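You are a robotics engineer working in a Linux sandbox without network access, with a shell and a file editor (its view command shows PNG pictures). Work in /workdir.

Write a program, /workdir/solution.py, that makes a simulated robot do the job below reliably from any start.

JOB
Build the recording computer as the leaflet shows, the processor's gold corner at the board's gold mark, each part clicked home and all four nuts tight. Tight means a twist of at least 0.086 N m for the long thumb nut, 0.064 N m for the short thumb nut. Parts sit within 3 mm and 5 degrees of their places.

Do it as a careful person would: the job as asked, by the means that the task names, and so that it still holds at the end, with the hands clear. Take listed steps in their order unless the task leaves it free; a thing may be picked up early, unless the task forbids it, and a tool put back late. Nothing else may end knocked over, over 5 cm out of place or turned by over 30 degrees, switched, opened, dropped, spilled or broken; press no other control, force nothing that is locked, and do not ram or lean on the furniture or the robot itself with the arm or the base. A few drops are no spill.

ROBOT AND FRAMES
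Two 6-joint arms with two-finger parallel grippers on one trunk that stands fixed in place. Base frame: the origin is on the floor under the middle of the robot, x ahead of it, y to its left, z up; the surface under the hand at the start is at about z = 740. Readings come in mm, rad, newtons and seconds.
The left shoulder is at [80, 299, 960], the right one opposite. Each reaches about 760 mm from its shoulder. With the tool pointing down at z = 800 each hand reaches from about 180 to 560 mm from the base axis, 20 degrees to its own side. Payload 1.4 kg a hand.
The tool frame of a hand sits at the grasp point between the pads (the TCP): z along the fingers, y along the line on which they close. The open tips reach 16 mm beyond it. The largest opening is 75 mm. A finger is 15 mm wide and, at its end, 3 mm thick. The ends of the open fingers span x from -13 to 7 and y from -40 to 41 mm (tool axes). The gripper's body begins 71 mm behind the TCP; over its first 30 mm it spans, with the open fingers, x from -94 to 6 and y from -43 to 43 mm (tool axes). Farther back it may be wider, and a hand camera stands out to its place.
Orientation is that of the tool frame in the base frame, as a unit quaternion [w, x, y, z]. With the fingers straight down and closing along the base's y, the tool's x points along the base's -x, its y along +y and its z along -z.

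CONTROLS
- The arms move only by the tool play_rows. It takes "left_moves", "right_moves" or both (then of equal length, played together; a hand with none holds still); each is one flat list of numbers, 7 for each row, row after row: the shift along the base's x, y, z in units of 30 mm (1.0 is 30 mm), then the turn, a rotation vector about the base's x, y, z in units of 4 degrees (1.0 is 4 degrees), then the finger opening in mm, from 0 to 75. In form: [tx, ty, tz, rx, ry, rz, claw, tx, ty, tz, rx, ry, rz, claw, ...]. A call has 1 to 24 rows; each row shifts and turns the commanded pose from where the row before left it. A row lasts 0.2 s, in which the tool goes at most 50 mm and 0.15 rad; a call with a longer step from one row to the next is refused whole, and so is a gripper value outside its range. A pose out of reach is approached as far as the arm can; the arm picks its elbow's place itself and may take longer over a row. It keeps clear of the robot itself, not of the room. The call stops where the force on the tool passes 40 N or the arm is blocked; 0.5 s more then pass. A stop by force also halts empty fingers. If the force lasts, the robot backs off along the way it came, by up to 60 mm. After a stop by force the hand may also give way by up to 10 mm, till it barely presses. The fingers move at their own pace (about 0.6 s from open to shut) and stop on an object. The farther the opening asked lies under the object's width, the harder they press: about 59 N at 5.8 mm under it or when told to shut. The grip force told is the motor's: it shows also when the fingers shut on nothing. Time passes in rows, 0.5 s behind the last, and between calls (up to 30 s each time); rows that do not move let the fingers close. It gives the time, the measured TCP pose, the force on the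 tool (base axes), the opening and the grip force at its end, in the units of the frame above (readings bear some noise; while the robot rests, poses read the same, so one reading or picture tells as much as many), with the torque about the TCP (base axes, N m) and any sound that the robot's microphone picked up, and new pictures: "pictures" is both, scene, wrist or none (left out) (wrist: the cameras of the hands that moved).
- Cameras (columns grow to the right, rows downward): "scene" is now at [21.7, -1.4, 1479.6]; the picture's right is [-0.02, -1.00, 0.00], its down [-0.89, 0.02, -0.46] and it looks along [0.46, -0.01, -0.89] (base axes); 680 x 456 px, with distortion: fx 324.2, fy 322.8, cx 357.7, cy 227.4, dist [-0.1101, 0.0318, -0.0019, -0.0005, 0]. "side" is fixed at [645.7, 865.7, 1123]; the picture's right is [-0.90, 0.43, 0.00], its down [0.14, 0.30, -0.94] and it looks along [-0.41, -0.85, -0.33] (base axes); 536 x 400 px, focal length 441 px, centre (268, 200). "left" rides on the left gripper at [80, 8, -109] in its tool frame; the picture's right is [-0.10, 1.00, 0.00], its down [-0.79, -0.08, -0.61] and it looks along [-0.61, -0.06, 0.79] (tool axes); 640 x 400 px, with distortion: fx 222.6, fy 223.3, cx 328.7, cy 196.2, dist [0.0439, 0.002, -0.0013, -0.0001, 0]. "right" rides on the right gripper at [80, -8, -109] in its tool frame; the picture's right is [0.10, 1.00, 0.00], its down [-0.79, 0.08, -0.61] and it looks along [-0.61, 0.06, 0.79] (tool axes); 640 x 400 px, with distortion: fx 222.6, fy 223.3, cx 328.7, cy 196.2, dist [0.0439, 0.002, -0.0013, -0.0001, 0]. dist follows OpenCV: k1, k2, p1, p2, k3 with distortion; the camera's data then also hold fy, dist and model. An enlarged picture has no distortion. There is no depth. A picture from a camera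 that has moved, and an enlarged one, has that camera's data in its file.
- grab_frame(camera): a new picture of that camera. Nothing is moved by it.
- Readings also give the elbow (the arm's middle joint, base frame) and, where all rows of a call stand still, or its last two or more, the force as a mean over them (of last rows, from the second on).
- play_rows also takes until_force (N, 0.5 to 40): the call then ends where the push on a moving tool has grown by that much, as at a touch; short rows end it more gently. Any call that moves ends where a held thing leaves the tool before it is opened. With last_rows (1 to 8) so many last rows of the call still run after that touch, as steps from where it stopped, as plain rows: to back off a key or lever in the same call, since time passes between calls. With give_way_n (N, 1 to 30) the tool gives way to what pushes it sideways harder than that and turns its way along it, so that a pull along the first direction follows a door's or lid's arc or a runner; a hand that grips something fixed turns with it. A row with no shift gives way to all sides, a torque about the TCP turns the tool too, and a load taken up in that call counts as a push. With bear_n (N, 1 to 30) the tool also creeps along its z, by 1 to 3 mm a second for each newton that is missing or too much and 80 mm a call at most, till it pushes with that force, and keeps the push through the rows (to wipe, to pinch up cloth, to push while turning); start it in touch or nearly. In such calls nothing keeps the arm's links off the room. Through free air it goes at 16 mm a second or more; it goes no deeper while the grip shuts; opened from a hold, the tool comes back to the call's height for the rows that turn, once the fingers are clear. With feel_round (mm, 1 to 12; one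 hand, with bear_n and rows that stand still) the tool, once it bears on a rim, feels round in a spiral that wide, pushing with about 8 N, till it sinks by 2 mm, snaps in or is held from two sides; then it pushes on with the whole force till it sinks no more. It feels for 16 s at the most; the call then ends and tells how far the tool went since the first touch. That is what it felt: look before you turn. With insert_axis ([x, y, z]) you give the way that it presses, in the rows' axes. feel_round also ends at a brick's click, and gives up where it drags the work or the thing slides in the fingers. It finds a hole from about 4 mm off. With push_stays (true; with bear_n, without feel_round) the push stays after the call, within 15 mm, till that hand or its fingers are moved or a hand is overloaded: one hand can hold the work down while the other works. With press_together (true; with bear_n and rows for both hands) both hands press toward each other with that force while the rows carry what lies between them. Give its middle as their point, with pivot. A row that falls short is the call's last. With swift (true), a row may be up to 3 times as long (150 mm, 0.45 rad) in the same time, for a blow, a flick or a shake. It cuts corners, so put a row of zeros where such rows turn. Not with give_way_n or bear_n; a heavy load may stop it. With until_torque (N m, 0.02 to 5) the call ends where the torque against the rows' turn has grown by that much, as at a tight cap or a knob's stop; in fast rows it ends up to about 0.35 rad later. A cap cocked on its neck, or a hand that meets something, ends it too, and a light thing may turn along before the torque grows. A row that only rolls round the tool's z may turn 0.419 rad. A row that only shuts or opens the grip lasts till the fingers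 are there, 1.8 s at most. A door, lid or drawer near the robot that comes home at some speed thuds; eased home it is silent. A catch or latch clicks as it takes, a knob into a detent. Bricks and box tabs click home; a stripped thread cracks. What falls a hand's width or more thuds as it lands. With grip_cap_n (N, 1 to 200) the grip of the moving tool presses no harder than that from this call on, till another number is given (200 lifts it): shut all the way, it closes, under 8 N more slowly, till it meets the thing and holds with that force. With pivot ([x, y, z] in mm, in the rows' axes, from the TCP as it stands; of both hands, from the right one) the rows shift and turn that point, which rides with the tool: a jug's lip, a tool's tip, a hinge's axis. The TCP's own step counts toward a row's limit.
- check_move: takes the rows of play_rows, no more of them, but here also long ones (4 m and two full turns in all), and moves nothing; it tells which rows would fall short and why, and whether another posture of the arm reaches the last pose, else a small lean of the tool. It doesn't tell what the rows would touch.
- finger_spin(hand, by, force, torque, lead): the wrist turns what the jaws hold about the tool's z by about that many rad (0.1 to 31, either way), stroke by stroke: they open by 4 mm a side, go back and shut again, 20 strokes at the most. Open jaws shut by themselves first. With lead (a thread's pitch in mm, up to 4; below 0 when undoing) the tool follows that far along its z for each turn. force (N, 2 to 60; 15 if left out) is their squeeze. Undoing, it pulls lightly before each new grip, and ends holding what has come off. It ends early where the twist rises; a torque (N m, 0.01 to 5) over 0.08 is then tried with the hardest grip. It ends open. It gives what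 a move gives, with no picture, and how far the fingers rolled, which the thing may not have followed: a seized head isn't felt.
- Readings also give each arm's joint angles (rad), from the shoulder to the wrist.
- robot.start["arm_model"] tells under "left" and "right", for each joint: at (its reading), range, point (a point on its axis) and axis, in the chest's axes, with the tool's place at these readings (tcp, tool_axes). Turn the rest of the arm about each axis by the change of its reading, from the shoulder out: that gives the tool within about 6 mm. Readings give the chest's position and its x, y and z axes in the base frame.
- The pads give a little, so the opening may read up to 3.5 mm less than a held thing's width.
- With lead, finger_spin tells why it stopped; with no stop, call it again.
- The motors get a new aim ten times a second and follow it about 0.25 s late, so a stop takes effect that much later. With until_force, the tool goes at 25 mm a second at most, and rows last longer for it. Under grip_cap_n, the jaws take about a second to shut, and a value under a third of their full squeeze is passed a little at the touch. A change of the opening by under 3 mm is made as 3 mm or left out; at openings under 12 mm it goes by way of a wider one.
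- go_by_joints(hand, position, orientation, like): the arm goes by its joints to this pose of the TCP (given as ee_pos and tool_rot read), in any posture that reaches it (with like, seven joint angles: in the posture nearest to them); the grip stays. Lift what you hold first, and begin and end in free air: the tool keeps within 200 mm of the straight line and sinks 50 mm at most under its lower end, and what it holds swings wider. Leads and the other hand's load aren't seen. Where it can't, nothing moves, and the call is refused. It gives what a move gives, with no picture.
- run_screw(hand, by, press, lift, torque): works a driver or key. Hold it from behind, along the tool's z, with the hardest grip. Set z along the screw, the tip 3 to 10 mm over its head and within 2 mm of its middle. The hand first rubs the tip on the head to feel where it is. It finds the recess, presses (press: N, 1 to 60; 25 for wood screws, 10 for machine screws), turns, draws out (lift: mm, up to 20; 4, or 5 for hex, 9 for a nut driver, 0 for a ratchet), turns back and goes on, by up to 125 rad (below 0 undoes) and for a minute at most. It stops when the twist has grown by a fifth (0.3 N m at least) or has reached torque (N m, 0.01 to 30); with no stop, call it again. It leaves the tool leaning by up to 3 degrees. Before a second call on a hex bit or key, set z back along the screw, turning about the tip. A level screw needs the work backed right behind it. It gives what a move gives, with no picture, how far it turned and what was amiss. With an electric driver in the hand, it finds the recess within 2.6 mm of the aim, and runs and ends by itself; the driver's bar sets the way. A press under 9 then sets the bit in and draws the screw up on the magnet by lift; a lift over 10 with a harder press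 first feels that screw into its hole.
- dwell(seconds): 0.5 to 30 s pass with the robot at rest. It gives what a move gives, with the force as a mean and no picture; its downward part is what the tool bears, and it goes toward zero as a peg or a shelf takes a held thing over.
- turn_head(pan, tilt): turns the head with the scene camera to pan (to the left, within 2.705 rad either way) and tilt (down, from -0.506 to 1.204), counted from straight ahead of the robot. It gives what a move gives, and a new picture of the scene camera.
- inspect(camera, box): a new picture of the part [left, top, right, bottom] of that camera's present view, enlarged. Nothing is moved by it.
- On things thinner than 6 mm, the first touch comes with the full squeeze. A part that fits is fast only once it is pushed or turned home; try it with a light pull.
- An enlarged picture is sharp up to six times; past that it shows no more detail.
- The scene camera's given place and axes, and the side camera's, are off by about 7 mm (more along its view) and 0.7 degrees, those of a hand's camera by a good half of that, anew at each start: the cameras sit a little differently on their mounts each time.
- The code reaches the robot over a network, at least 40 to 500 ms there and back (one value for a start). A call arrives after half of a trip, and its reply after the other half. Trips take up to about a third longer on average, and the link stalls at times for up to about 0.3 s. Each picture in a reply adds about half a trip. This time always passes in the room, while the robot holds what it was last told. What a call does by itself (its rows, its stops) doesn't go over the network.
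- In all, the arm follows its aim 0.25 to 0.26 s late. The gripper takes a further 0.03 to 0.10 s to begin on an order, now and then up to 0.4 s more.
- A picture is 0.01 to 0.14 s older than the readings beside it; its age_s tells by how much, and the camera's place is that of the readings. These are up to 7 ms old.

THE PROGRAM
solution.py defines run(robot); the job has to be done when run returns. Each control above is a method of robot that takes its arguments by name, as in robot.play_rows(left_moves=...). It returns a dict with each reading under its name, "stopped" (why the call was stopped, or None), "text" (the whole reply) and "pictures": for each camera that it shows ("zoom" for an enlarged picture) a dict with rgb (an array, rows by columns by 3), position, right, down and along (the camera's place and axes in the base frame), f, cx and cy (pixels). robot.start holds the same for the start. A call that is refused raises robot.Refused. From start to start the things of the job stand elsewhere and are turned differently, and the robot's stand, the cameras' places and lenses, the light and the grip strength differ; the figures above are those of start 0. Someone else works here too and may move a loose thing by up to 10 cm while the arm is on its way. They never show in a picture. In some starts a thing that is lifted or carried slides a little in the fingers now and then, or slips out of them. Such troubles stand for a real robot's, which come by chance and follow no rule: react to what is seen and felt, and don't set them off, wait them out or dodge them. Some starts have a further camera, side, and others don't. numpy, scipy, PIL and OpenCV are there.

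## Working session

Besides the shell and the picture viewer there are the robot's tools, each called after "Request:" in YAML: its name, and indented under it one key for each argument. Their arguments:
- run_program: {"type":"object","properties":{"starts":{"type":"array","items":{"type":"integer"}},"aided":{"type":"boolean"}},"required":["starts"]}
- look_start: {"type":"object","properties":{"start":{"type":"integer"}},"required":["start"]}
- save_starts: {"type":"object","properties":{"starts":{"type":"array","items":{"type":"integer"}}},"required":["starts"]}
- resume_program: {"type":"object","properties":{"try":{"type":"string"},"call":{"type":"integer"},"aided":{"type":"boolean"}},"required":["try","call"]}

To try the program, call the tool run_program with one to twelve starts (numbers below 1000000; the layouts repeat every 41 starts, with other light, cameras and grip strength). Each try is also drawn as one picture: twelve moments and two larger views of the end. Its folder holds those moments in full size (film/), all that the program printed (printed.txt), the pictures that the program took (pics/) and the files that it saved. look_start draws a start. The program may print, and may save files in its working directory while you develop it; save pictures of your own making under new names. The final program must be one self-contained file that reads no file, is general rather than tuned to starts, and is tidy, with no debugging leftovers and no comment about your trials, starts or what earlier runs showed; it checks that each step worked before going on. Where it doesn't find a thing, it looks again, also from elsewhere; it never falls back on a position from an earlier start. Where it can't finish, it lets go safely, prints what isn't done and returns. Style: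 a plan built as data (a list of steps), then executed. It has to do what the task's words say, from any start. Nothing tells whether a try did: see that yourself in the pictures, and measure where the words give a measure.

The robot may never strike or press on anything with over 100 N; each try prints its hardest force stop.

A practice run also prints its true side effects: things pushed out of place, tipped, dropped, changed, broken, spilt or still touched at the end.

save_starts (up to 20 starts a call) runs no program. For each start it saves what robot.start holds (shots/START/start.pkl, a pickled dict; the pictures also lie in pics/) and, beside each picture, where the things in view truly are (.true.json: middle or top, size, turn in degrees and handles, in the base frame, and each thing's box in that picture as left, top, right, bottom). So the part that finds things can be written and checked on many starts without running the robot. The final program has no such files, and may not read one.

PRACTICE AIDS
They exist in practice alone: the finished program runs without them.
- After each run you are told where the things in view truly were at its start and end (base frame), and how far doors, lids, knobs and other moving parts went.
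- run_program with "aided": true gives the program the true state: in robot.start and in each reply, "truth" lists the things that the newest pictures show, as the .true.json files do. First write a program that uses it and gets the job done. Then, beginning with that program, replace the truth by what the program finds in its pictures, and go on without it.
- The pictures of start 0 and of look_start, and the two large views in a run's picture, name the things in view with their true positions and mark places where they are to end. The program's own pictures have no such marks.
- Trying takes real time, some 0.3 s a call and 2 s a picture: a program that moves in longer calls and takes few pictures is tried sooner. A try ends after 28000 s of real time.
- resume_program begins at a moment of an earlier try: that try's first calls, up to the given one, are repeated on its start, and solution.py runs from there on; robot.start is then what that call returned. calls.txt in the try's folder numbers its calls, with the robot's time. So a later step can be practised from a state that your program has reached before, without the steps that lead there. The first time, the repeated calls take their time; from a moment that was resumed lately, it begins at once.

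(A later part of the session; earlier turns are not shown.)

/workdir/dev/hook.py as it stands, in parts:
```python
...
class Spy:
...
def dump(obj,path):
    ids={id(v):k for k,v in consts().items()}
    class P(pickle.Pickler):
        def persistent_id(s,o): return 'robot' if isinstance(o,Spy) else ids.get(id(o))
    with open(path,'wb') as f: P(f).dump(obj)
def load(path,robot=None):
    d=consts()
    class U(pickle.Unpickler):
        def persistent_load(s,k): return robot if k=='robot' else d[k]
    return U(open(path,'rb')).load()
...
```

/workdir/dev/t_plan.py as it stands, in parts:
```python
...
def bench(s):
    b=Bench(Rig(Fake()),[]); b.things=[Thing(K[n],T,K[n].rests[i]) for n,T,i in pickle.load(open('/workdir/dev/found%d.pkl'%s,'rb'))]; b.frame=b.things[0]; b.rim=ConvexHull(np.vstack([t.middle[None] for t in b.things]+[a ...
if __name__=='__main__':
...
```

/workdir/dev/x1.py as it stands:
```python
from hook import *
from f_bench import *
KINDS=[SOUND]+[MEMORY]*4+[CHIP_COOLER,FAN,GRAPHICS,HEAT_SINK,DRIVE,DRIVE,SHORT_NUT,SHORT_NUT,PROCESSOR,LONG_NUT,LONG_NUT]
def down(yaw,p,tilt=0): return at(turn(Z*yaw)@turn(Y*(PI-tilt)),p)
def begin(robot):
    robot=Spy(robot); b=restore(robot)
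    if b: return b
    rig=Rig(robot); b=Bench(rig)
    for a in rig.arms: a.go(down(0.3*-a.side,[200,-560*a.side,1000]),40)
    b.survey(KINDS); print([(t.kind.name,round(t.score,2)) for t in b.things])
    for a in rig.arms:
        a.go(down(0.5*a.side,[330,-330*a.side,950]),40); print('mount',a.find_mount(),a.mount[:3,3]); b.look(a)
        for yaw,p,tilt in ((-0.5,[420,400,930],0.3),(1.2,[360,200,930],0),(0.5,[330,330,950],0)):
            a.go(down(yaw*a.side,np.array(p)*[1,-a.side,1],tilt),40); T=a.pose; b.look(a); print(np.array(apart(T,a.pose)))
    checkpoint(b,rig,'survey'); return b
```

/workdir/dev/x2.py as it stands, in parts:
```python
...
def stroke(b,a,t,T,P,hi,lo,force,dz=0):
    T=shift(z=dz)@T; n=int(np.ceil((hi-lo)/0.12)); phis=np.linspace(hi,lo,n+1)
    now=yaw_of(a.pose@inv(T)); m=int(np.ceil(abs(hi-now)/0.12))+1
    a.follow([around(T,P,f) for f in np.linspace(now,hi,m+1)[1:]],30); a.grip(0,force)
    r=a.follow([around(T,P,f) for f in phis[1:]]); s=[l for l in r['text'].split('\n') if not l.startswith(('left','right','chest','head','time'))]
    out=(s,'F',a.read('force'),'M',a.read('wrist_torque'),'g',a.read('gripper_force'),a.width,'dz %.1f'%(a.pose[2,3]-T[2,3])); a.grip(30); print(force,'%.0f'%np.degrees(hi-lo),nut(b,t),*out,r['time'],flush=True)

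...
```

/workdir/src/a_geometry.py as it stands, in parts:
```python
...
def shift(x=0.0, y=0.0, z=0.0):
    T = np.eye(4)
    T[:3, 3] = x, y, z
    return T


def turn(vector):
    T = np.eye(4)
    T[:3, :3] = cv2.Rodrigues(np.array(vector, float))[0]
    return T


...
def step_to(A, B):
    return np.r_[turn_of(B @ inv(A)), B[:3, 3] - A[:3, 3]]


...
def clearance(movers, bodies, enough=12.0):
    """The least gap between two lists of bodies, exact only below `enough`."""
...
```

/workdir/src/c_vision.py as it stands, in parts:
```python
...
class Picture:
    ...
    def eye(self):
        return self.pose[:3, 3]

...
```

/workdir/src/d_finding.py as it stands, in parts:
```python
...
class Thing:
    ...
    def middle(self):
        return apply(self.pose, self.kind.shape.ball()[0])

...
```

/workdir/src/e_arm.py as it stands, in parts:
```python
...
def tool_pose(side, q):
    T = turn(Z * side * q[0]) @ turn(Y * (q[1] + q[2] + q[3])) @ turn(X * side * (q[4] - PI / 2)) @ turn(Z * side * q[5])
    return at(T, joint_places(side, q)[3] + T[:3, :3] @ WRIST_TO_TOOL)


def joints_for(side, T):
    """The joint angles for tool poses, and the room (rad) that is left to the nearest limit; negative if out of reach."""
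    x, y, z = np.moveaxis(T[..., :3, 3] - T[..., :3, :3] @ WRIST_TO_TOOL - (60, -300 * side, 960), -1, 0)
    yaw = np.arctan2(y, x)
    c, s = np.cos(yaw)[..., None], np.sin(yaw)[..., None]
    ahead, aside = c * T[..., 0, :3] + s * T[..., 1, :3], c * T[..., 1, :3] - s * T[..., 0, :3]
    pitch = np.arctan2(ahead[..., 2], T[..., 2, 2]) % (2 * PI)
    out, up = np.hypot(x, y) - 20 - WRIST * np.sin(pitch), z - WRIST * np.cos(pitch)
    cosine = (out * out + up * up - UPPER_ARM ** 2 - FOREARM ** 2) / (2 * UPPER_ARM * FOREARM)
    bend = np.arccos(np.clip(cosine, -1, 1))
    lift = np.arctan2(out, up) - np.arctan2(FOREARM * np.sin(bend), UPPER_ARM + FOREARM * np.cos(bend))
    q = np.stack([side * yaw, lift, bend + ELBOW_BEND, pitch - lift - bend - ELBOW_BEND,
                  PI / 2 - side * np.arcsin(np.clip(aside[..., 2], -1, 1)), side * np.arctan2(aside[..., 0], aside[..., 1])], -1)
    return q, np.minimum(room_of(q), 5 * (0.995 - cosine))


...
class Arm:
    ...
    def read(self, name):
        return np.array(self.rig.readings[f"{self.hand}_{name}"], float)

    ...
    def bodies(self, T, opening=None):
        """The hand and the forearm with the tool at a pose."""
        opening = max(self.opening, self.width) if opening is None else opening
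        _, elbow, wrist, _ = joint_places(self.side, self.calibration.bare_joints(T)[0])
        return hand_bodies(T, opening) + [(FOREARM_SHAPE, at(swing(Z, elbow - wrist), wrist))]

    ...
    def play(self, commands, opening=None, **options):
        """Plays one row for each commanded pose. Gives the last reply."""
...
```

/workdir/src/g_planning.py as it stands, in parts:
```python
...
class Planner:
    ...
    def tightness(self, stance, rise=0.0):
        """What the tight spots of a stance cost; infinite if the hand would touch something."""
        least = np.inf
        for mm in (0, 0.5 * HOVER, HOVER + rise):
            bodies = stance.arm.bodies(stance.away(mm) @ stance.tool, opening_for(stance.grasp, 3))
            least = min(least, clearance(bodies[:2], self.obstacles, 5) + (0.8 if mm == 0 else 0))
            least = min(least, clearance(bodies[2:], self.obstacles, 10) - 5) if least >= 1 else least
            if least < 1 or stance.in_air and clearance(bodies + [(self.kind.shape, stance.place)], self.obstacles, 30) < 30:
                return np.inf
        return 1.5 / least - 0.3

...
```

View /workdir/v/s.png

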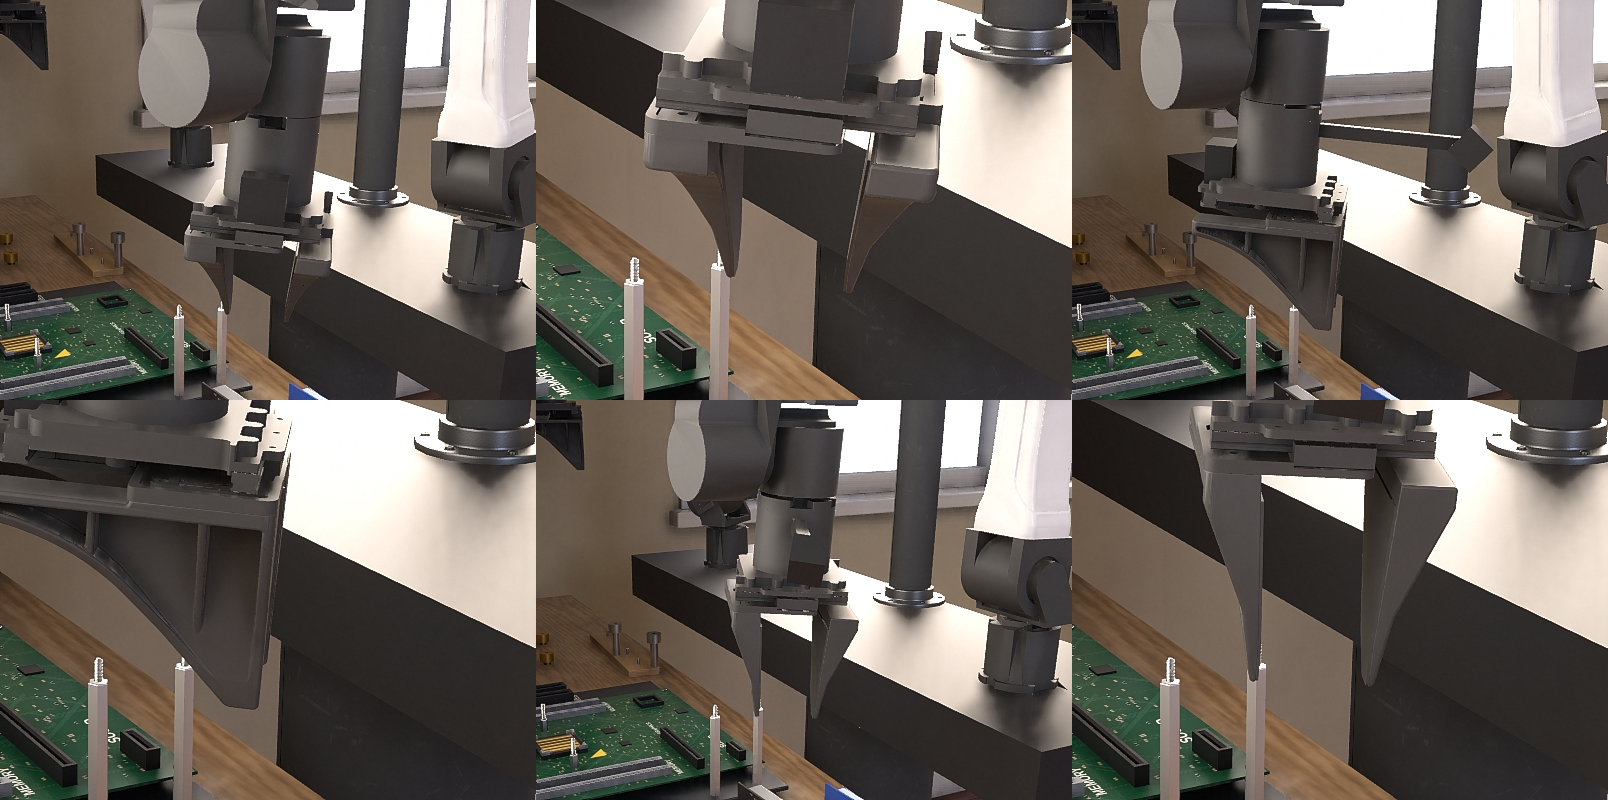

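```bash
cd /workdir && python - <<'E'
import re
s=open('src/g_planning.py').read()
s=s.replace("clearance(bodies[2:], self.obstacles, 10) - 5) if","(clearance(bodies[2:], self.obstacles, 10) - 1.5) / 1.7) if")
open('src/g_planning.py','w').write(s)
E
cd dev && python - <<'E'
from t_plan import *
b=bench(0)
for t in b.things: print(t.kind.name,t.middle.round())
E
cat > /workdir/solution.py <<'E'
import sys; sys.path.insert(0,'/workdir/dev')
from x1 import *
def run(robot):
    robot=Spy(robot); rig=Rig(robot); a=rig.arms[1]; L=[]
    def rec(tag): L.append((tag,a.command.copy(),a.reading,a.read('force'),a.read('wrist_torque'),a.read('joint angles')))
    P=np.array([370.,-480,740])
    for k,T in enumerate((down(0,P),down(0,P,0.7),down(0.5,P,0.2)@turn(X*0.5))):
        a.command=a.reading
        a.go(shift(z=120)@T,30,opening=0); rec('free'); a.go(shift(z=50)@T); rec('free')
        r=a.go(shift(z=-20)@T,4,until_force=10); rec('touch'); print(r['text'])
        for i in range(5): a.play([shift(z=-4)@a.command]); rec('press')
        for d in ((8,0,0),(-16,0,0),(8,8,0),(0,-16,0),(0,8,0)): a.play([shift(*d)@a.command]); rec('side')
        a.play([shift(z=40)@a.command]); rec('free')
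        a.play([shift(z=-17)@a.command]); rec('near')
        r=a.play([a.command]*8,bear_n=20,insert_axis=[0,0,-1]); rec('bear'); print(r['text'])
        a.play([shift(z=25)@a.command,shift(z=50)@a.command]); rec('after')
    a.command=a.reading; a.go(shift(z=60)@a.pose)
    a.go(down(-1.57,[260,-400,860]),30)
    for z in (830,815,800):
      for x in (230,220,210,205,200,195,190,180):
        s=step_to(a.command,down(-1.57,[x,-400,z])); r=robot.check_move(right_moves=[float(v) for v in (*s[3:]/30,*s[:3]/rad(4),20)]); print(x,z,r['text'][:260].replace('\n',' | '))
    pickle.dump(L,open('k.pkl','wb'))
E
```

```text
frame [383.  42. 795.]
leaflet [758. -73. 900.]
sound card [272. 390. 780.]
memory stick [521. 334. 766.]
memory stick [519. 302. 766.]
memory stick [524. 368. 766.]
memory stick [516. 270. 766.]
chip cooler [ 615. -111.  751.]
fan [ 559. -249.  750.]
graphics card [334. 376. 780.]
heat sink [ 449. -240.  761.]
processor [ 439. -378.  769.]
drive [ 460. -426.  795.]
drive [ 474. -458.  795.]
short nut [ 324. -399.  749.]
short nut [ 346. -299.  748.]
long nut [ 226. -200.  763.]
long nut [ 256. -273.  763.]
memory rack [520. 319. 747.]
stand [ 453. -411.  749.]
card rack [309. 355. 748.]
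pin board [ 237. -289.  750.]
```

```bash
cd /workdir && sed -i 's/370.,-480,740/310.,-515,740/; s/260,-400,860/260,-400,900/' solution.py
```

```text
(no output)
```

Request:
run_program:
  starts: [0]

```text
start 0: the program ran to its end; ended at 76 s after 77 calls; force stops 9, the hardest at 50 N; side effects: none; picture: runs/025_start0/film.png
truly, at the start (base frame, mm): open computer frame middle [380.0, 40.0, 791.0], turned -89.0 degrees; processor middle [437.0, -381.0, 769.0], turned -66.0 degrees; heat sink middle [447.0, -242.0, 760.0], turned 163.0 degrees; long thumb nut middle [221.0, -200.0, 773.0], turned 39.0 degrees; long thumb nut middle [250.0, -271.0, 773.0], turned 56.0 degrees; cooling fan middle [556.0, -251.0, 750.0], turned -92.0 degrees; memory stick middle [521.0, 365.0, 766.0], turned -94.0 degrees; memory stick middle [518.0, 331.0, 766.0], turned -94.0 degrees; memory stick middle [515.0, 299.0, 766.0], turned -94.0 degrees; memory stick middle [513.0, 267.0, 766.0], turned -94.0 degrees; chip cooler middle [613.0, -114.0, 750.0], turned -8.0 degrees; graphics card middle [330.0, 373.0, 780.0], turned -85.0 degrees; sound card middle [270.0, 387.0, 779.0], turned -85.0 degrees; short thumb nut middle [343.0, -302.0, 748.0], turned -158.0 degrees; short thumb nut middle [322.0, -401.0, 748.0], turned -3.0 degrees; drive middle [458.0, -428.0, 795.0], turned -66.0 degrees
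truly, at the end (base frame, mm): open computer frame middle [380.0, 40.0, 791.0], turned -89.0 degrees; processor middle [437.0, -381.0, 769.0], turned -66.0 degrees; heat sink middle [447.0, -242.0, 760.0], turned 163.0 degrees; long thumb nut middle [221.0, -200.0, 773.0], turned 39.0 degrees; long thumb nut middle [250.0, -271.0, 773.0], turned 56.0 degrees; cooling fan middle [556.0, -251.0, 750.0], turned -92.0 degrees; memory stick middle [521.0, 365.0, 766.0], turned -94.0 degrees; memory stick middle [518.0, 331.0, 766.0], turned -94.0 degrees; memory stick middle [515.0, 299.0, 766.0], turned -94.0 degrees; memory stick middle [513.0, 267.0, 766.0], turned -94.0 degrees; chip cooler middle [613.0, -114.0, 750.0], turned -8.0 degrees; graphics card middle [330.0, 373.0, 780.0], turned -85.0 degrees; sound card middle [270.0, 387.0, 779.0], turned -85.0 degrees; short thumb nut middle [343.0, -302.0, 748.0], turned -158.0 degrees; short thumb nut middle [322.0, -401.0, 748.0], turned -3.0 degrees; drive middle [458.0, -428.0, 795.0], turned -66.0 degrees
```

```bash
cd /workdir && grep -v "^left\|^chest\|^head\|^right_elbow\|^right_joint\|^right_tool\|^right_grip\|^time" runs/025_start0/log.txt | cut -c1-330 | head -70; cd dev; cat > m_k.py <<'E'
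from hook import *
from e_arm import *
L=pickle.load(open('../runs/025_start0/k.pkl','rb'))
def jac(q):
    T=tool_pose(1,q); return np.array([step_to(T,tool_pose(1,q+d))/1e-5 for d in np.eye(6)*1e-5]).T
for tag,C,R,F,M,j in L:
    q=joints_for(1,R)[0]; qc=joints_for(1,C)[0]; tau=-jac(q).T@np.r_[M,F/1000]
    print('%6s'%tag,F,np.degrees(qc-q),tau)
E
python m_k.py
```

```text
right_ee_pos: [312.1, -517.9, 756.5]
right_force: [2.0, -1.0, 1.4]
right_wrist_torque: [-0.02, 0.02, -0.01]
right joints allow a turn about the tool's z of: [2.793, -1.396]
stopped in row 12 (right hand): the force on the tool changed by as much as was asked; the commanded pose now lies on the row's line, as far along as the tool got
right_ee_pos: [310.6, -518.2, 754.7]
right_force: [2.6, -0.3, 20.6]
right_mean force: [1.46, 0.71, 18.35]
right_wrist_torque: [0.1, -0.06, -0.06]
right joints allow a turn about the tool's z of: [2.793, -1.396]
right_ee_pos: [315.5, -516.1, 757.9]
right_force: [0.4, 1.4, 1.0]
right_wrist_torque: [-0.04, -0.03, -0.02]
right joints allow a turn about the tool's z of: [2.967, -1.222]
stopped in row 13 (right hand): the force on the tool changed by as much as was asked; the commanded pose now lies on the row's line, as far along as the tool got
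right_ee_pos: [309.5, -515.7, 757.7]
right_force: [-1.2, -1.1, 5.0]
right_mean force: [-3.71, 0.76, 7.77]
right_wrist_torque: [-0.07, 0.04, -0.09]
right joints allow a turn about the tool's z of: [2.967, -1.222]
stops so far: 4, the hardest at 50 N
stopped in row 7 (right hand): the force on the tool passed its limit at 48 N (the readings are from after the stop); the commanded pose is now the measured one
right_ee_pos: [316.0, -518.0, 755.9]
right_force: [1.4, 0.2, -0.1]
right_wrist_torque: [0.03, 0.08, -0.04]
right joints allow a turn about the tool's z of: [3.316, -1.047]
stops so far: 4, the hardest at 50 N
stopped in row 14 (right hand): the force on the tool changed by as much as was asked; the commanded pose now lies on the row's line, as far along as the tool got
right_ee_pos: [315.3, -507.8, 754.6]
right_force: [0.6, 3.2, 1.1]
right_mean force: [-1.38, 2.36, 6.74]
right_wrist_torque: [-0.05, -0.04, 0.0]
right joints allow a turn about the tool's z of: [3.142, -1.047]
stops so far: 9, the hardest at 50 N
stopped in row 7 (right hand): the force on the tool passed its limit at 46 N (the readings are from after the stop); the commanded pose is now the measured one
230 830 every row is in reach
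220 830 every row is in reach
210 830 every row is in reach
205 830 every row is in reach
200 830 every row is in reach
195 830 every row is in reach
190 830 every row is in reach
180 830 every row is in reach
230 815 every row is in reach
220 815 every row is in reach
210 815 every row is in reach
205 815 every row is in reach
200 815 every row is in reach
195 815 every row is in reach
190 815 every row is in reach
180 815 right hand would fall short: row 1 (row 1: the arm would meet the robot's body; short by 4.0 mm and 0.0 rad; no clear posture reaches the last pose from here; it does with the tool turned by [0.0, 0.262, 0.0] rad about the base axes)
230 800 every row is in reach
220 800 every row is in reach
210 800 every row is in reach
205 800 every row is in reach
200 800 every row is in reach
195 800 every row is in reach
190 800 every row is in reach
180 800 right hand would fall short: row 1 (row 1: the arm would meet the robot's body; short by 12.0 mm and 0.0 rad; no clear posture reaches the last pose from here; it does with the tool turned by [0.0, 0.262, 0.0] rad about the base axes)
  free [-3.5  3.   0.1] [-0.2  0.2  0.1 -0.3 -0.3 -0.6] [ 0.  -0.5 -1.6 -1.2  0.  -0.1]
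  free [-0.4  0.1  1.5] [-0.1  0.3 -0.3  0.1 -0.4 -0.4] [ 0.1  0.4  0.1 -0.2 -0.1 -0. ]
 touch [ 2.  -1.   1.4] [0. 0. 0. 0. 0. 0.] [-0.2  0.9  1.1  0.5 -0.   0. ]
 press [ 0.4  1.3 11.1] [-0.   0.4  0.2 -0.7 -0.1 -0.1] [-0.4  3.4  1.5 -0.5 -0.1 -0.1]
 press [-0.3  2.9 17.8] [-0.1  0.9  0.2 -1.4 -0.1 -0.1] [-0.6  5.2  1.9 -1.  -0.1 -0.1]
 press [ 1.3  1.7 26.4] [-0.2  1.   0.8 -2.5 -0.5 -0.3] [-0.7  8.4  4.1 -0.7 -0.2 -0. ]
 press [ 0.9  3.  29.1] [-0.2  1.3  0.8 -3.4 -0.6 -0.4] [-1.   9.   4.  -1.1 -0.1 -0.1]
 press [-0.1  3.1 32.1] [-0.3  1.4  1.1 -4.4 -0.7 -0.4] [-0.8  9.8  4.  -1.4 -0.3 -0.1]
  side [-0.1  2.1 32.2] [-0.1  1.   1.3 -5.7 -1.6 -0.1] [-0.5  9.9  4.2 -1.5 -0.5 -0.1]
  side [ 8.2  4.4 36.6] [-0.4  1.5  1.3 -3.5  0.2 -0.5] [-2.9 12.   6.8 -0.4  0.4 -0.1]
  side [ 1.2  1.5 31.3] [-0.1  1.4  0.9 -3.1 -2.   0.1] [-0.6  9.9  4.8 -0.8 -0.5 -0.1]
  side [ 1.5  5.5 34.7] [-0.4  1.5  0.7 -4.9  0.6 -0.5] [-1.8 10.6  4.3 -1.7  0.1 -0.2]
  side [ 3.7  1.6 35.3] [-0.1  1.6  0.7 -3.9 -0.5 -0.3] [-1.2 11.4  6.  -0.7 -0.2 -0.1]
  free [ 0.2  0.2 -1.1] [-0.1  0.  -0.5  0.2 -0.2 -0.2] [-0.  -0.3 -0.2  0.   0.  -0.1]
  near [0.  0.5 2.1] [ 0.   0.1 -0.2  0.1 -0.3  0. ] [-0.1  0.6  0.2 -0.2 -0.  -0. ]
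  bear [ 2.6 -0.3 20.6] [-0.  -0.8 -0.2  0.7 -0.5 -0. ] [-0.4  6.9  4.  -0.1 -0.3 -0. ]
 after [ 1.2  0.1 -1.5] [ 0.2 -1.8 -1.3  3.2 -0.3  0.1] [-0.3 -0.3  0.1  0.3  0.1 -0. ]
  free [ 1.7 -1.7 -0.3] [ 0.1 -0.1  0.4 -0.6  0.3  0.2] [ 0.1  0.   0.7  0.4 -0.1 -0. ]
  free [ 0.1 -0.5  1.4] [-0.1  0.7  0.1 -0.9  0.7  0.6] [ 0.1  0.5  0.5  0.2  0.  -0. ]
 touch [0.4 1.4 1. ] [0. 0. 0. 0. 0. 0.] [-0.4  0.2 -0.1 -0.   0.3 -0. ]
 press [-7.9  3.1 16. ] [-0.   0.6  0.5 -1.3  0.1 -0.4] [ 0.9  3.5 -0.1 -0.2  0.4 -0.1]
 press [-16.9   6.3  29.8] [ 0.1  1.2  0.4 -2.   0.4 -0.7] [ 2.   6.  -1.1 -0.9  0.6 -0.2]
 press [-9.1  2.8 18.9] [0. 0. 0. 0. 0. 0.] [ 1.3  4.2  0.2 -0.2  0.4 -0.2]
 press [-18.    4.9  33.2] [ 0.4  0.3  0.2 -0.8  0.7  0.2] [ 2.6  7.2 -0.2 -0.5  0.6 -0.2]
 press [-9.9  2.5 19.7] [0. 0. 0. 0. 0. 0.] [ 1.6  4.4  0.3 -0.1  0.3 -0.1]
  side [-5.6  1.7 10.6] [0. 0. 0. 0. 0. 0.] [ 0.9  2.3 -0.1 -0.2  0.2 -0.1]
  side [ 2.7 -2.  -0.8] [-0.6 -0.1 -0.2  1.4  0.3 -0.3] [-0.1  0.4  1.3  0.6 -0.   0.1]
  side [-9.9 -2.7 14.3] [ 0.1 -0.   0.1  0.3 -1.1  0.4] [ 2.7  3.5  1.   0.3 -0.6  0.2]
  side [-10.4   4.9  16.9] [-0.   0.2 -0.1 -1.7  1.1 -1. ] [ 1.1  3.  -1.3 -1.1  0.4 -0.3]
  side [-12.6  -1.2  18.2] [-0.1  0.1  0.1 -0.8 -0.  -0.4] [ 3.   4.   0.4 -0.2 -0.4  0. ]
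  free [ 0.8 -2.3 -2. ] [-0.2 -0.5 -0.2  0.8 -0.1 -0. ] [ 0.5 -0.2  0.5  0.4 -0.3  0.1]
  near [-0.9  1.7  2.5] [-0.2 -0.3 -0.   0.4 -0.1  0.1] [-0.2  0.3 -0.4 -0.3  0.2 -0.1]
  bear [-1.2 -1.1  5. ] [0. 0. 0. 0. 0. 0.] [ 0.6  1.6  1.1  0.5 -0.   0. ]
 after [ 0.3  0.7 -2.4] [ 0.2 -0.  -0.5  0.3 -0.2  0.5] [-0.2 -0.7 -0.7 -0.2 -0.  -0. ]
  free [-0.8  0.6 -1.2] [-0.1  0.1  0.7 -1.   0.4 -0.2] [ 0.  -0.4 -0.7 -0.3  0.1 -0.1]
  free [-0.1 -0.4  0.9] [-0.2  0.8  0.3 -1.1  0.1 -0.3] [ 0.1  0.3  0.2  0.1 -0.1  0. ]
 touch [ 1.4  0.2 -0.1] [0. 0. 0. 0. 0. 0.] [-0.3  0.1  0.4  0.1  0.1 -0. ]
 press [-6.8 10.8 21.7] [-0.2  0.5  0.1 -0.6 -0.4 -0.1] [-1.2  4.3 -0.8 -0.3 -0.4 -0. ]
 press [-1.7  6.4 12.9] [0. 0. 0. 0. 0. 0.] [-1.3  3.   0.4  0.3 -0.1  0. ]
 press [-2.3  7.4 10.9] [0. 0. 0. 0. 0. 0.] [-1.4  2.1 -0.5 -0.2  0.1 -0.1]
 press [-7.  16.2 31.2] [-0.2  0.6 -0.  -0.6 -0.6  0. ] [-2.6  6.5 -0.4  0.  -0.4  0. ]
 press [-2.4  8.2 14.8] [0. 0. 0. 0. 0. 0.] [-1.6  3.2  0.1  0.2 -0.1  0. ]
  side [-9.6 14.5 23.8] [-0.1  0.1 -0.2 -1.2 -1.2 -0. ] [-1.6  4.1 -2.3 -1.  -0.7 -0.1]
  side [ 0.2  9.8 13.6] [-0.1 -0.5  0.1  1.8  1.  -0.3] [-2.4  3.2  0.5  0.4  0.4 -0.1]
  side [ 0.7 -1.4  2.2] [ 0.4 -0.8  0.1  1.7 -0.5  0.5] [ 0.2  1.   1.   0.5 -0.2  0.2]
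  side [-1.   2.5  3.8] [0. 0. 0. 0. 0. 0.] [-0.5  0.8 -0.2 -0.   0.   0. ]
  side [ 1.1 -1.2 -0.7] [ 0.2  0.  -0.   0.3  0.   0.3] [0.  0.1 0.5 0.2 0.  0.1]
  free [-1.1 -1.3 -3.4] [-0.4 -0.1 -0.  -0.1  0.  -0.4] [ 0.5 -1.  -0.9 -0.3 -0.  -0. ]
  near [-0.7 -0.1  1.9] [-0.6  0.6 -0.2 -0.5 -0.1 -0.4] [ 0.1  0.4  0.1  0.  -0.2  0.1]
  bear [0.6 3.2 1.1] [0. 0. 0. 0. 0. 0.] [-0.9  0.2 -0.1 -0.   0.4 -0.1]
 after [-0.4  0.1 -1. ] [-0.1  0.2 -0.4  0.1  0.2 -0.2] [ 0.1 -0.3 -0.4 -0.1  0.  -0. ]
```

```bash
cd /workdir
cat > /workdir/solution.py <<'E'
import sys; sys.path.insert(0,'/workdir/dev')
from x1 import *
GIVE=rad([0.14,0.14,0.27,3.7,3.7,3.7])
def jac(q):
    T=tool_pose(1,q); return np.array([step_to(T,tool_pose(1,q+d))/1e-5 for d in np.eye(6)*1e-5]).T
def run(robot):
    robot=Spy(robot); rig=Rig(robot); a=rig.arms[1]
    P=np.array([310.,-515,740])
    for k,T in enumerate((down(0,P),down(0,P,0.7),down(0.5,P,0.2)@turn(X*0.5),down(-0.3,P+[70,-20,0],1.0))):
        a.command=a.reading
        a.go(shift(z=120)@T,30,opening=0); a.go(shift(z=50)@T)
        r=a.go(shift(z=-20)@T,4,until_force=8); R=a.reading; q=joints_for(1,R)[0]; J=jac(q@np.eye(6))
        J=J[3:]+np.cross(J[:3].T,R[:3,2]*16).T
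        print('tilt',k)
        for f in list(range(0,48,4)):
            r=a.play([tool_pose(1,q+GIVE*(J.T@(-Z*f/1000)))]); s=step_to(R,a.reading); print(f,a.read('force'),np.degrees(s[:3]),s[3:],step_to(R,a.command)[3:],r['stopped'])
            if a.read('force')[2]>30 or r['stopped']: break
        for i in range(2): r=a.play([a.command]*5); print('wait',a.read('force'))
        for i in range(3): r=a.play([R]); s=step_to(R,a.reading); print('back',a.read('force'),np.degrees(s[:3]),s[3:])
        r=a.play([shift(z=2)@R]); s=step_to(R,a.reading); print('up2',a.read('force'),np.degrees(s[:3]),s[3:])
        a.play([shift(z=25)@a.command,shift(z=50)@a.command])
E
```

```text
(no output)
```

Request:
run_program:
  starts: [0]

```text
start 0: the program ran to its end; ended at 101 s after 84 calls; force stops 1, the hardest at 54 N; side effects: none; picture: runs/026_start0/film.png
truly, at the start (base frame, mm): open computer frame middle [380.0, 40.0, 791.0], turned -89.0 degrees; processor middle [437.0, -381.0, 769.0], turned -66.0 degrees; heat sink middle [447.0, -242.0, 760.0], turned 163.0 degrees; long thumb nut middle [221.0, -200.0, 773.0], turned 39.0 degrees; long thumb nut middle [250.0, -271.0, 773.0], turned 56.0 degrees; cooling fan middle [556.0, -251.0, 750.0], turned -92.0 degrees; memory stick middle [521.0, 365.0, 766.0], turned -94.0 degrees; memory stick middle [518.0, 331.0, 766.0], turned -94.0 degrees; memory stick middle [515.0, 299.0, 766.0], turned -94.0 degrees; memory stick middle [513.0, 267.0, 766.0], turned -94.0 degrees; chip cooler middle [613.0, -114.0, 750.0], turned -8.0 degrees; graphics card middle [330.0, 373.0, 780.0], turned -85.0 degrees; sound card middle [270.0, 387.0, 779.0], turned -85.0 degrees; short thumb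 nut middle [343.0, -302.0, 748.0], turned -158.0 degrees; short thumb nut middle [322.0, -401.0, 748.0], turned -3.0 degrees; drive middle [458.0, -428.0, 795.0], turned -66.0 degrees
truly, at the end (base frame, mm): open computer frame middle [380.0, 40.0, 791.0], turned -89.0 degrees; processor middle [437.0, -381.0, 769.0], turned -66.0 degrees; heat sink middle [447.0, -242.0, 760.0], turned 163.0 degrees; long thumb nut middle [221.0, -200.0, 773.0], turned 39.0 degrees; long thumb nut middle [250.0, -271.0, 773.0], turned 56.0 degrees; cooling fan middle [556.0, -251.0, 750.0], turned -92.0 degrees; memory stick middle [521.0, 365.0, 766.0], turned -94.0 degrees; memory stick middle [518.0, 331.0, 766.0], turned -94.0 degrees; memory stick middle [515.0, 299.0, 766.0], turned -94.0 degrees; memory stick middle [513.0, 267.0, 766.0], turned -94.0 degrees; chip cooler middle [613.0, -114.0, 750.0], turned -8.0 degrees; graphics card middle [330.0, 373.0, 780.0], turned -85.0 degrees; sound card middle [270.0, 387.0, 779.0], turned -85.0 degrees; short thumb nut middle [343.0, -302.0, 748.0], turned -158.0 degrees; short thumb nut middle [322.0, -401.0, 748.0], turned -3.0 degrees; drive middle [458.0, -428.0, 795.0], turned -66.0 degrees
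```

```bash
cd /workdir && cut -c1-150 runs/026_start0/log.txt
```

```text
tilt 0
0 [ 2.4 -1.   0. ] [0. 0. 0.] [0. 0. 0.] [0. 0. 0.] None
4 [ 0.8 -0.4  4.9] [ 0.1 -0.1  0. ] [-0.1  0.  -0.3] [ 0.8  0.8 -1.8] None
8 [ 2.  -0.4  7.9] [ 0.2 -0.1  0.1] [-0.1  0.5 -0.9] [ 1.6  1.7 -3.7] None
12 [-0.9  0.4 11.4] [ 0.2 -0.1  0.2] [ 0.5  0.9 -1. ] [ 2.5  2.5 -5.5] None
16 [-1.5  1.5 13.4] [0.3 0.  0.2] [ 0.1  0.6 -1.2] [ 3.3  3.4 -7.2] None
20 [ 2.1 -1.3 18.3] [ 0.3 -0.1  0.2] [-0.3  0.7 -1.6] [ 4.1  4.2 -9. ] None
24 [ 0.9  0.2 20.5] [ 0.2 -0.1  0.3] [ 0.   1.3 -2.2] [  4.9   5.1 -10.8] None
28 [ 1.   0.1 24.6] [ 0.3 -0.1  0.3] [-1.2  1.7 -3. ] [  5.7   6.  -12.5] None
32 [ 1.1 -0.5 28.3] [0.3 0.  0.2] [-2.3  2.2 -3.3] [  6.5   6.9 -14.3] None
36 [ 0.3 -0.6 30.3] [0.5 0.  0.3] [-2.6  3.1 -4. ] [  7.2   7.7 -16. ] None
wait [-0.1 -0.2 29.9]
wait [ 0.5 -0.4 29.5]
back [ 1.7 -1.9 -0.6] [-0.1  0.1  0.1] [-2.  -0.1  0.4]
back [-0.3 -0.1  0.3] [-0.1  0.   0.1] [-1.8  0.1  0.1]
back [-0.9  0.4  1.4] [-0.1  0.1  0.1] [-1.8  0.1  0.1]
up2 [ 0.7 -0.6 -1.6] [-0.1  0.   0.2] [-0.5 -0.1  1.5]
tilt 1
0 [-0.3 -0.6 -0.5] [ 0.  -0.1  0. ] [0.1 0.  0.2] [-0.  0.  0.] None
4 [-1.3 -0.3  7.4] [-0.4 -0.  -0. ] [-0.4  0.1 -0.7] [-6.4  4.1 -4.5] None
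8 [ 2.7 -1.6  1.3] [-0.7  0.3  0.1] [-1.   0.3 -0.9] [-13.    8.2  -8.7] None
12 [ 1.   0.2 11.3] [-0.5  0.7 -0.1] [-2.7 -0.6 -1.6] [-19.6  12.5 -12.7] None
16 [-1.5  0.4 18. ] [-0.6  0.5 -0.1] [-3.2  1.  -2.8] [-26.3  16.9 -16.4] None
20 [-1.4 -0.4 19.6] [-0.3  0.9 -0.1] [-3.9  2.1 -3.4] [-33.1  21.3 -19.9] None
24 [-1.   0.1 21.4] [ 0.2  1.2 -0.3] [-5.6  3.3 -4.7] [-40.   25.8 -23.2] None
28 [ 1.3 -1.6 19.6] [-0.   1.2 -0.3] [-6.   3.8 -4.9] [-46.9  30.4 -26.2] None
32 [ 3.  -0.8 19.1] [ 0.   1.5 -0.4] [-7.1  4.3 -5.9] [-54.   35.1 -28.9] None
36 [ 6.1 -4.3 19.8] [ 0.   1.7 -0.4] [-8.6  4.1 -6.9] [-61.   39.8 -31.4] None
40 [ 8.1 -0.5 17.9] [ 0.1  2.1 -0.3] [-9.5  4.6 -8.2] [-68.2  44.6 -33.6] None
44 [12.4 -3.9 16.6] [-0.4  2.  -0. ] [-9.9  4.8 -8.1] [-75.3  49.4 -35.6] None
wait [11.7 -3.8 17. ]
wait [13.6 -4.2 16.8]
back [-8.1  3.8 11. ] [0.7 0.8 0. ] [-2.9  0.9 -0.2]
back [-8.3  4.7 10.3] [ 0.7  0.9 -0.1] [-3.1  0.9 -0.3]
back [-7.4  4.4 10.2] [ 0.7  0.9 -0.1] [-3.1  0.9 -0.3]
up2 [-4.9  0.3  4.5] [ 0.7  1.  -0.2] [-2.9  1.   0.1]
tilt 2
0 [0.3 2.7 2.7] [ 0.1 -0.1  0. ] [-0.1 -0.2  0. ] [-0.  0. -0.] None
4 [0.6 0.5 1.3] [ 0.5 -0.  -0. ] [-0.7  0.8 -0.6] [-6.2  6.3 -5.3] None
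8 [ 0.4 -1.1  5.7] [ 0.4 -0.   0.4] [-0.4  2.7 -1.4] [-12.6  12.6 -10.3] None
12 [ 2.1 -1.5  5.1] [0.8 0.3 0.4] [-1.6  3.1 -2. ] [-19.1  19.1 -15. ] None
16 [ 1.9 -3.3  9.8] [0.9 0.3 0.6] [-2.8  3.8 -2.7] [-25.7  25.7 -19.4] None
20 [ 2.2 -0.9 13.9] [1.  0.6 0.5] [-6.2  4.7 -4.5] [-32.5  32.3 -23.4] None
24 [ 2.3  0.4 20.4] [1.2 1.  0.8] [-6.4  5.3 -5.2] [-39.4  39.1 -27.1] None
28 [-0.4  0.5 20.9] [1.4 1.4 0.9] [-6.6  6.2 -6.6] [-46.4  45.9 -30.4] None
32 [ 3.3 -2.9 19.7] [1.7 1.6 0.8] [-8.   6.9 -7.4] [-53.4  52.7 -33.4] None
36 [ 5.2 -5.5 16.8] [1.8 1.4 1.3] [-9.2  8.2 -8.8] [-60.6  59.7 -36.1] None
40 [  5.7 -10.   16.7] [1.8 1.5 1.5] [-8.7  9.3 -9. ] [-67.8  66.6 -38.4] None
44 [ 9.2 -9.5 16.5] [1.9 1.3 1.6] [-9.4  9.4 -9.4] [-75.1  73.6 -40.3] None
wait [ 8.4 -8.9 16.2]
wait [ 7.7 -9.6 16.5]
back [-9.9 15.9 26.5] [0.  0.6 0.5] [-3.4  2.8 -1.6]
back [-8.9 13.3 24.5] [0.2 0.7 0.2] [-3.5  2.8 -1.7]
back [-9.4 14.6 25.1] [0.2 0.7 0.2] [-3.5  2.8 -1.7]
up2 [-4.   6.9  8.6] [ 0.3  0.6 -0.1] [-3.2  3.  -0.5]
tilt 3
0 [ 0.4 -0.7  2.6] [0. 0. 0.] [0. 0. 0.] [0. 0. 0.] None
4 [ 1.9 -1.  12.2] [ 0.1  0.1 -0.1] [-0.8  0.  -1. ] [ -8.2   6.1 -10.3] None
8 [ 2.6 -0.8 18.3] [-0.2  0.5 -0.2] [-2.4  0.  -2.4] [-16.8  12.6 -20. ] None
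12 [ 7.6 -2.7 12.7] [ 0.3  1.5 -0.1] [-5.1  2.7 -5.7] [-25.8  19.4 -29.3] None
16 [ 8.8 -2.  16.2] [ 1.   2.7 -0.2] [-8.3  4.3 -9.8] [-35.1  26.5 -37.9] None
20 [10.2 -6.3 18.6] [ 1.3  3.8 -0.7] [-12.    7.2 -13.5] [-44.7  34.  -46. ] None
24 [11.7 -5.6 20.7] [ 1.6  4.4 -0.7] [-13.2   8.1 -15. ] [-54.6  41.7 -53.5] None
28 [ 6.9 -2.1 20.5] [ 2.1  4.9 -0.9] [-16.9   9.9 -18.3] [-64.8  49.7 -60.3] None
32 [14.3 -9.1 26.7] [ 2.1  5.2 -0.9] [-17.9  11.1 -20.4] [-75.2  57.9 -66.5] None
36 [20.8 -6.2 32.8] [ 2.4  5.3 -1. ] [-19.2  10.7 -21. ] [-85.8  66.3 -72. ] None
wait [ 2.6  0.7 17.5]
wait [ 2.2  0.2 16.6]
back [-0.4  2.1  7.2] [-0.9  1.7 -1.8] [-6.1 -3.5 -3.8]
back [-3.9  2.1 15.7] [-0.1  1.4 -0.9] [-4.2 -0.7 -4.1]
back [-1.5  1.8 11.8] [-0.1  1.4 -0.7] [-3.9 -0.2 -3.9]
up2 [-1.9 -0.2  4.3] [-0.1  1.3 -0.6] [-3.7  0.1 -3.1]
```

```bash
cd /workdir && grep -h ">> feel" runs/01[2-9]*/printed.txt runs/02*/printed.txt runs/02*/log.txt | cut -c1-620; grep -h -A1 ">> feel" runs/01[2-9]*/printed.txt runs/02*/printed.txt runs/02*/log.txt | grep -v ">> feel" | cut -c1-200 | head; sed -n 1,12p runs/026_start0/calls.txt | cut -c1-200
```

```text
>> feel | ['the right tool went since the first touch: [0.2, 0.7, -0.1]'] z 811.7 F [-2.9 -3.7  8.6] w 55.9 t 250.2
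>> feel [427.5  58.1 814.3] | ['the right tool went since the first touch: [-0.1, 0.7, 0.1]'] z 811.8 F [-3.8 -5.4  7.8] w 55.9 t 251.1
>> feel | ['the right tool went since the first touch: [-0.1, 0.0, -0.4]'] z 834.4 F [ 6.3 -1.1  9.4] w 18.7 t 329.4
>> feel part z 29.0 | ['the left tool went since the first touch: [-3.1, 0.4, -6.5]', 'stopped in row 2 (left hand): it sank and bears again, or is held from two sides; the commanded pose is now the measured one'] z 807.1 F [ 4.5 -2.1  4.7] w 6.1 t 850.6
held 0.73 [-0.17  0.11  0.08 -0.23  0.1   1.12] sd [0.19 0.09 0.18]
--
>> dwell [427.6  58.3 814.3] | [] z 811.8 F [-2.2 -3.3  8. ] w 55.9 t 252.7
--
held 0.84 [-0.18  2.23  0.01  2.22  0.18 -1.94] sd [0.31 0.45 0.72]
--
{}
1 1.6 s play_rows
2 3.5 s play_rows
3 6.7 s play_rows
4 7.6 s play_rows
5 8.5 s play_rows
6 9.4 s play_rows
7 10.3 s play_rows
8 11.2 s play_rows
9 12.1 s play_rows
10 13.0 s play_rows
11 13.9 s play_rows
12 14.8 s play_rows
```

```bash
cd /workdir && grep -h " M \[" runs/0[12]*/printed.txt runs/02*/log.txt | cut -c1-210 | tail -42
```

```text
10 80 (810.0, 144.0, 0) [] F [1.7 0.8 1. ] M [-0.07 -0.06  0.05] g 9.8 19.3 dz -1.5 362.8
10 80 (810.0, 66.0, 0) [] F [6.6 4.5 0.3] M [-0.11  0.04  0.02] g 9.7 19.1 dz -0.4 372.2
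10 80 (810.0, -10.0, 0) [] F [4.3 3.1 1.6] M [-0.15  0.04  0.07] g 5.7 18.3 dz -1.2 382.2
10 80 (810.0, -91.0, 0) [] F [4.  1.2 2.7] M [-0.02 -0.08  0.04] g 12.1 18.9 dz -0.5 392.2
10 80 (810.0, -171.0, 0) [] F [-1.  -0.3 -0.1] M [-0.06 -0.06  0.02] g 9.9 19.5 dz -2.5 401.6
10 80 (810.0, 111.0, 0) [] F [6.1 3.3 0.3] M [-0.11  0.05 -0.04] g 9.6 19.1 dz -0.1 411.2
10 80 (809.0, 32.0, 0) [] F [ 7.3  3.6 -0.2] M [-0.13  0.16 -0.02] g 11.1 18.3 dz -1.4 421.9
10 80 (809.0, -48.0, 0) [] F [3.7 2.8 0.3] M [-0.03 -0.02  0.04] g 12.3 18.5 dz -1.0 432.0
10 80 (809.0, -128.0, 0) [] F [4.2 2.  1.5] M [ 0.   -0.1   0.06] g 11.1 19.3 dz -2.1 441.7
10 80 (809.0, 154.0, 0) [] F [4.3 1.8 2.5] M [-0.03 -0.12  0.02] g 11.8 19.1 dz -1.3 452.0
10 80 (809.0, 77.0, 0) [] F [5.  3.5 0. ] M [-0.14  0.08  0.01] g 10.9 18.3 dz -0.2 461.9
10 80 (809.0, -3.0, 0) [] F [4.2 3.1 1.1] M [-0.07  0.07  0.04] g 9.6 18.7 dz -1.1 471.8
10 80 (809.0, -83.0, 0) [] F [3.7 1.7 0.5] M [ 0.01 -0.1   0.03] g 10.0 19.5 dz -2.0 481.5
10 80 (808.0, -160.0, 0) [] F [3.7 2.4 0.3] M [-0.02  0.03  0.01] g 10.0 19.1 dz -1.3 491.4
4 80 (808.0, 125.0, 0) [] F [ 2.7  1.7 -0.3] M [-0.05 -0.09  0.1 ] g 4.7 18.5 dz -2.0 502.7
4 80 (808.0, 45.0, 0) [] F [5.5 4.  0.1] M [-0.07 -0.05  0.04] g 5.3 19.1 dz -0.6 513.2
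4 80 (808.0, -35.0, 0) [] F [4.2 2.  0.6] M [ 0.   -0.09  0.02] g 7.9 19.5 dz -1.3 522.7
4 80 (808.0, -112.0, 0) [] F [3.9 2.  3.3] M [-0.04 -0.04  0.05] g 6.6 19.1 dz -0.6 532.9
4 80 (808.0, 170.0, 0) [] F [ 4.9  3.5 -0.2] M [-0.01 -0.07  0.02] g 6.6 18.3 dz -1.0 543.5
4 80 (807.0, 90.0, 0) [] F [6.4 2.1 2. ] M [0.   0.06 0.05] g 5.3 19.1 dz -0.8 553.9
4 80 (807.0, 10.0, 0) [] F [4.3 0.8 1.1] M [ 0.01 -0.11  0.02] g 7.3 19.5 dz -1.1 564.9
4 80 (807.0, -67.0, 0) [] F [7.2 3.  0.7] M [0.   0.07 0.06] g 7.3 19.1 dz -0.5 575.2
4 80 (807.0, -145.0, 0) [] F [4.4 2.7 1.1] M [-0.09 -0.07 -0.01] g 6.6 18.3 dz -1.5 586.0
4 80 (807.0, 134.0, 0) [] F [5.9 3.7 0.3] M [-0.09  0.04  0.05] g 5.8 18.9 dz -1.0 596.8
4 80 (807.0, 54.0, 0) [] F [2.8 1.2 0.4] M [-0.02 -0.09  0.05] g 6.9 19.5 dz -1.9 607.5
4 80 (807.0, -24.0, 0) [] F [-4.2 -4.2 -0.2] M [ 0.06 -0.02  0.03] g 7.1 19.3 dz -2.1 617.7
4 80 (806.0, -100.0, 0) [] F [2.5 1.3 0. ] M [-0.03 -0.09  0.03] g 6.0 18.3 dz -1.5 627.7
4 80 (806.0, 179.0, 0) [] F [3.1 3.1 1. ] M [-0.09 -0.05  0.05] g 6.5 19.1 dz -0.4 638.0
4 80 (806.0, 100.0, 0) [] F [ 4.5  3.1 -0.8] M [-0.03 -0.07  0.06] g 7.2 19.5 dz -1.4 648.7
4 80 (806.0, 46.0, 0) [] F [5.7 2.2 1.7] M [-0.07  0.03  0.06] g 6.7 19.3 dz -1.2 659.4
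4 80 (806.0, 38.0, 0) [] F [ 3.7  3.4 -1.4] M [ 0.01 -0.01  0.12] g 7.2 18.5 dz -1.8 670.7
4 80 (806.0, 33.0, 0) [] F [ 1.1  0.8 -0.1] M [-0.03  0.    0.  ] g 5.4 18.5 dz -2.6 682.2
6 80 (806.0, 25.0, 0) [] F [2.6 2.4 0. ] M [-0.01 -0.01 -0.01] g 3.4 19.3 dz -1.8 692.3
8 80 (806.0, 24.0, 0) [] F [3.8 2.6 0.1] M [-0.04 -0.02  0.02] g 4.0 19.3 dz -2.8 701.9
10 80 (806.0, 21.0, 0) [] F [ 4.3  1.4 -0.5] M [ 0.07 -0.04  0.09] g 10.9 19.3 dz -2.4 712.1
14 80 (806.0, 20.0, 0) [] F [7.2 3.6 1.9] M [-0.09  0.06  0.07] g 16.2 19.1 dz -1.3 722.0
18 80 (806.0, 16.0, 0) [] F [ 5.   3.3 -0.1] M [-0.08  0.03  0.2 ] g 20.4 19.1 dz -1.9 732.0
24 80 (806.0, 4.0, 0) [] F [3.7 1.4 1. ] M [-0.05  0.03  0.19] g 26.6 18.7 dz -1.5 742.3
30 80 (806.0, -4.0, 0) [] F [5.1 1.  0.2] M [-0.08  0.    0.32] g 27.6 18.1 dz -2.3 751.4
40 80 (806.0, -17.0, 0) [] F [ 0.  -0.9  0.8] M [ 0.02 -0.09  0.09] g 31.6 18.3 dz -0.9 760.7
60 80 (806.0, -61.0, 0) [] F [0.9 0.4 0.5] M [-0.13  0.    0.32] g 58.4 18.1 dz -2.2 769.8
60 80 (806.0, -63.0, 0) [] F [ 1.  -0.6 -0.2] M [-0.24  0.01  0.39] g 59.0 18.5 dz -1.4 778.6
```

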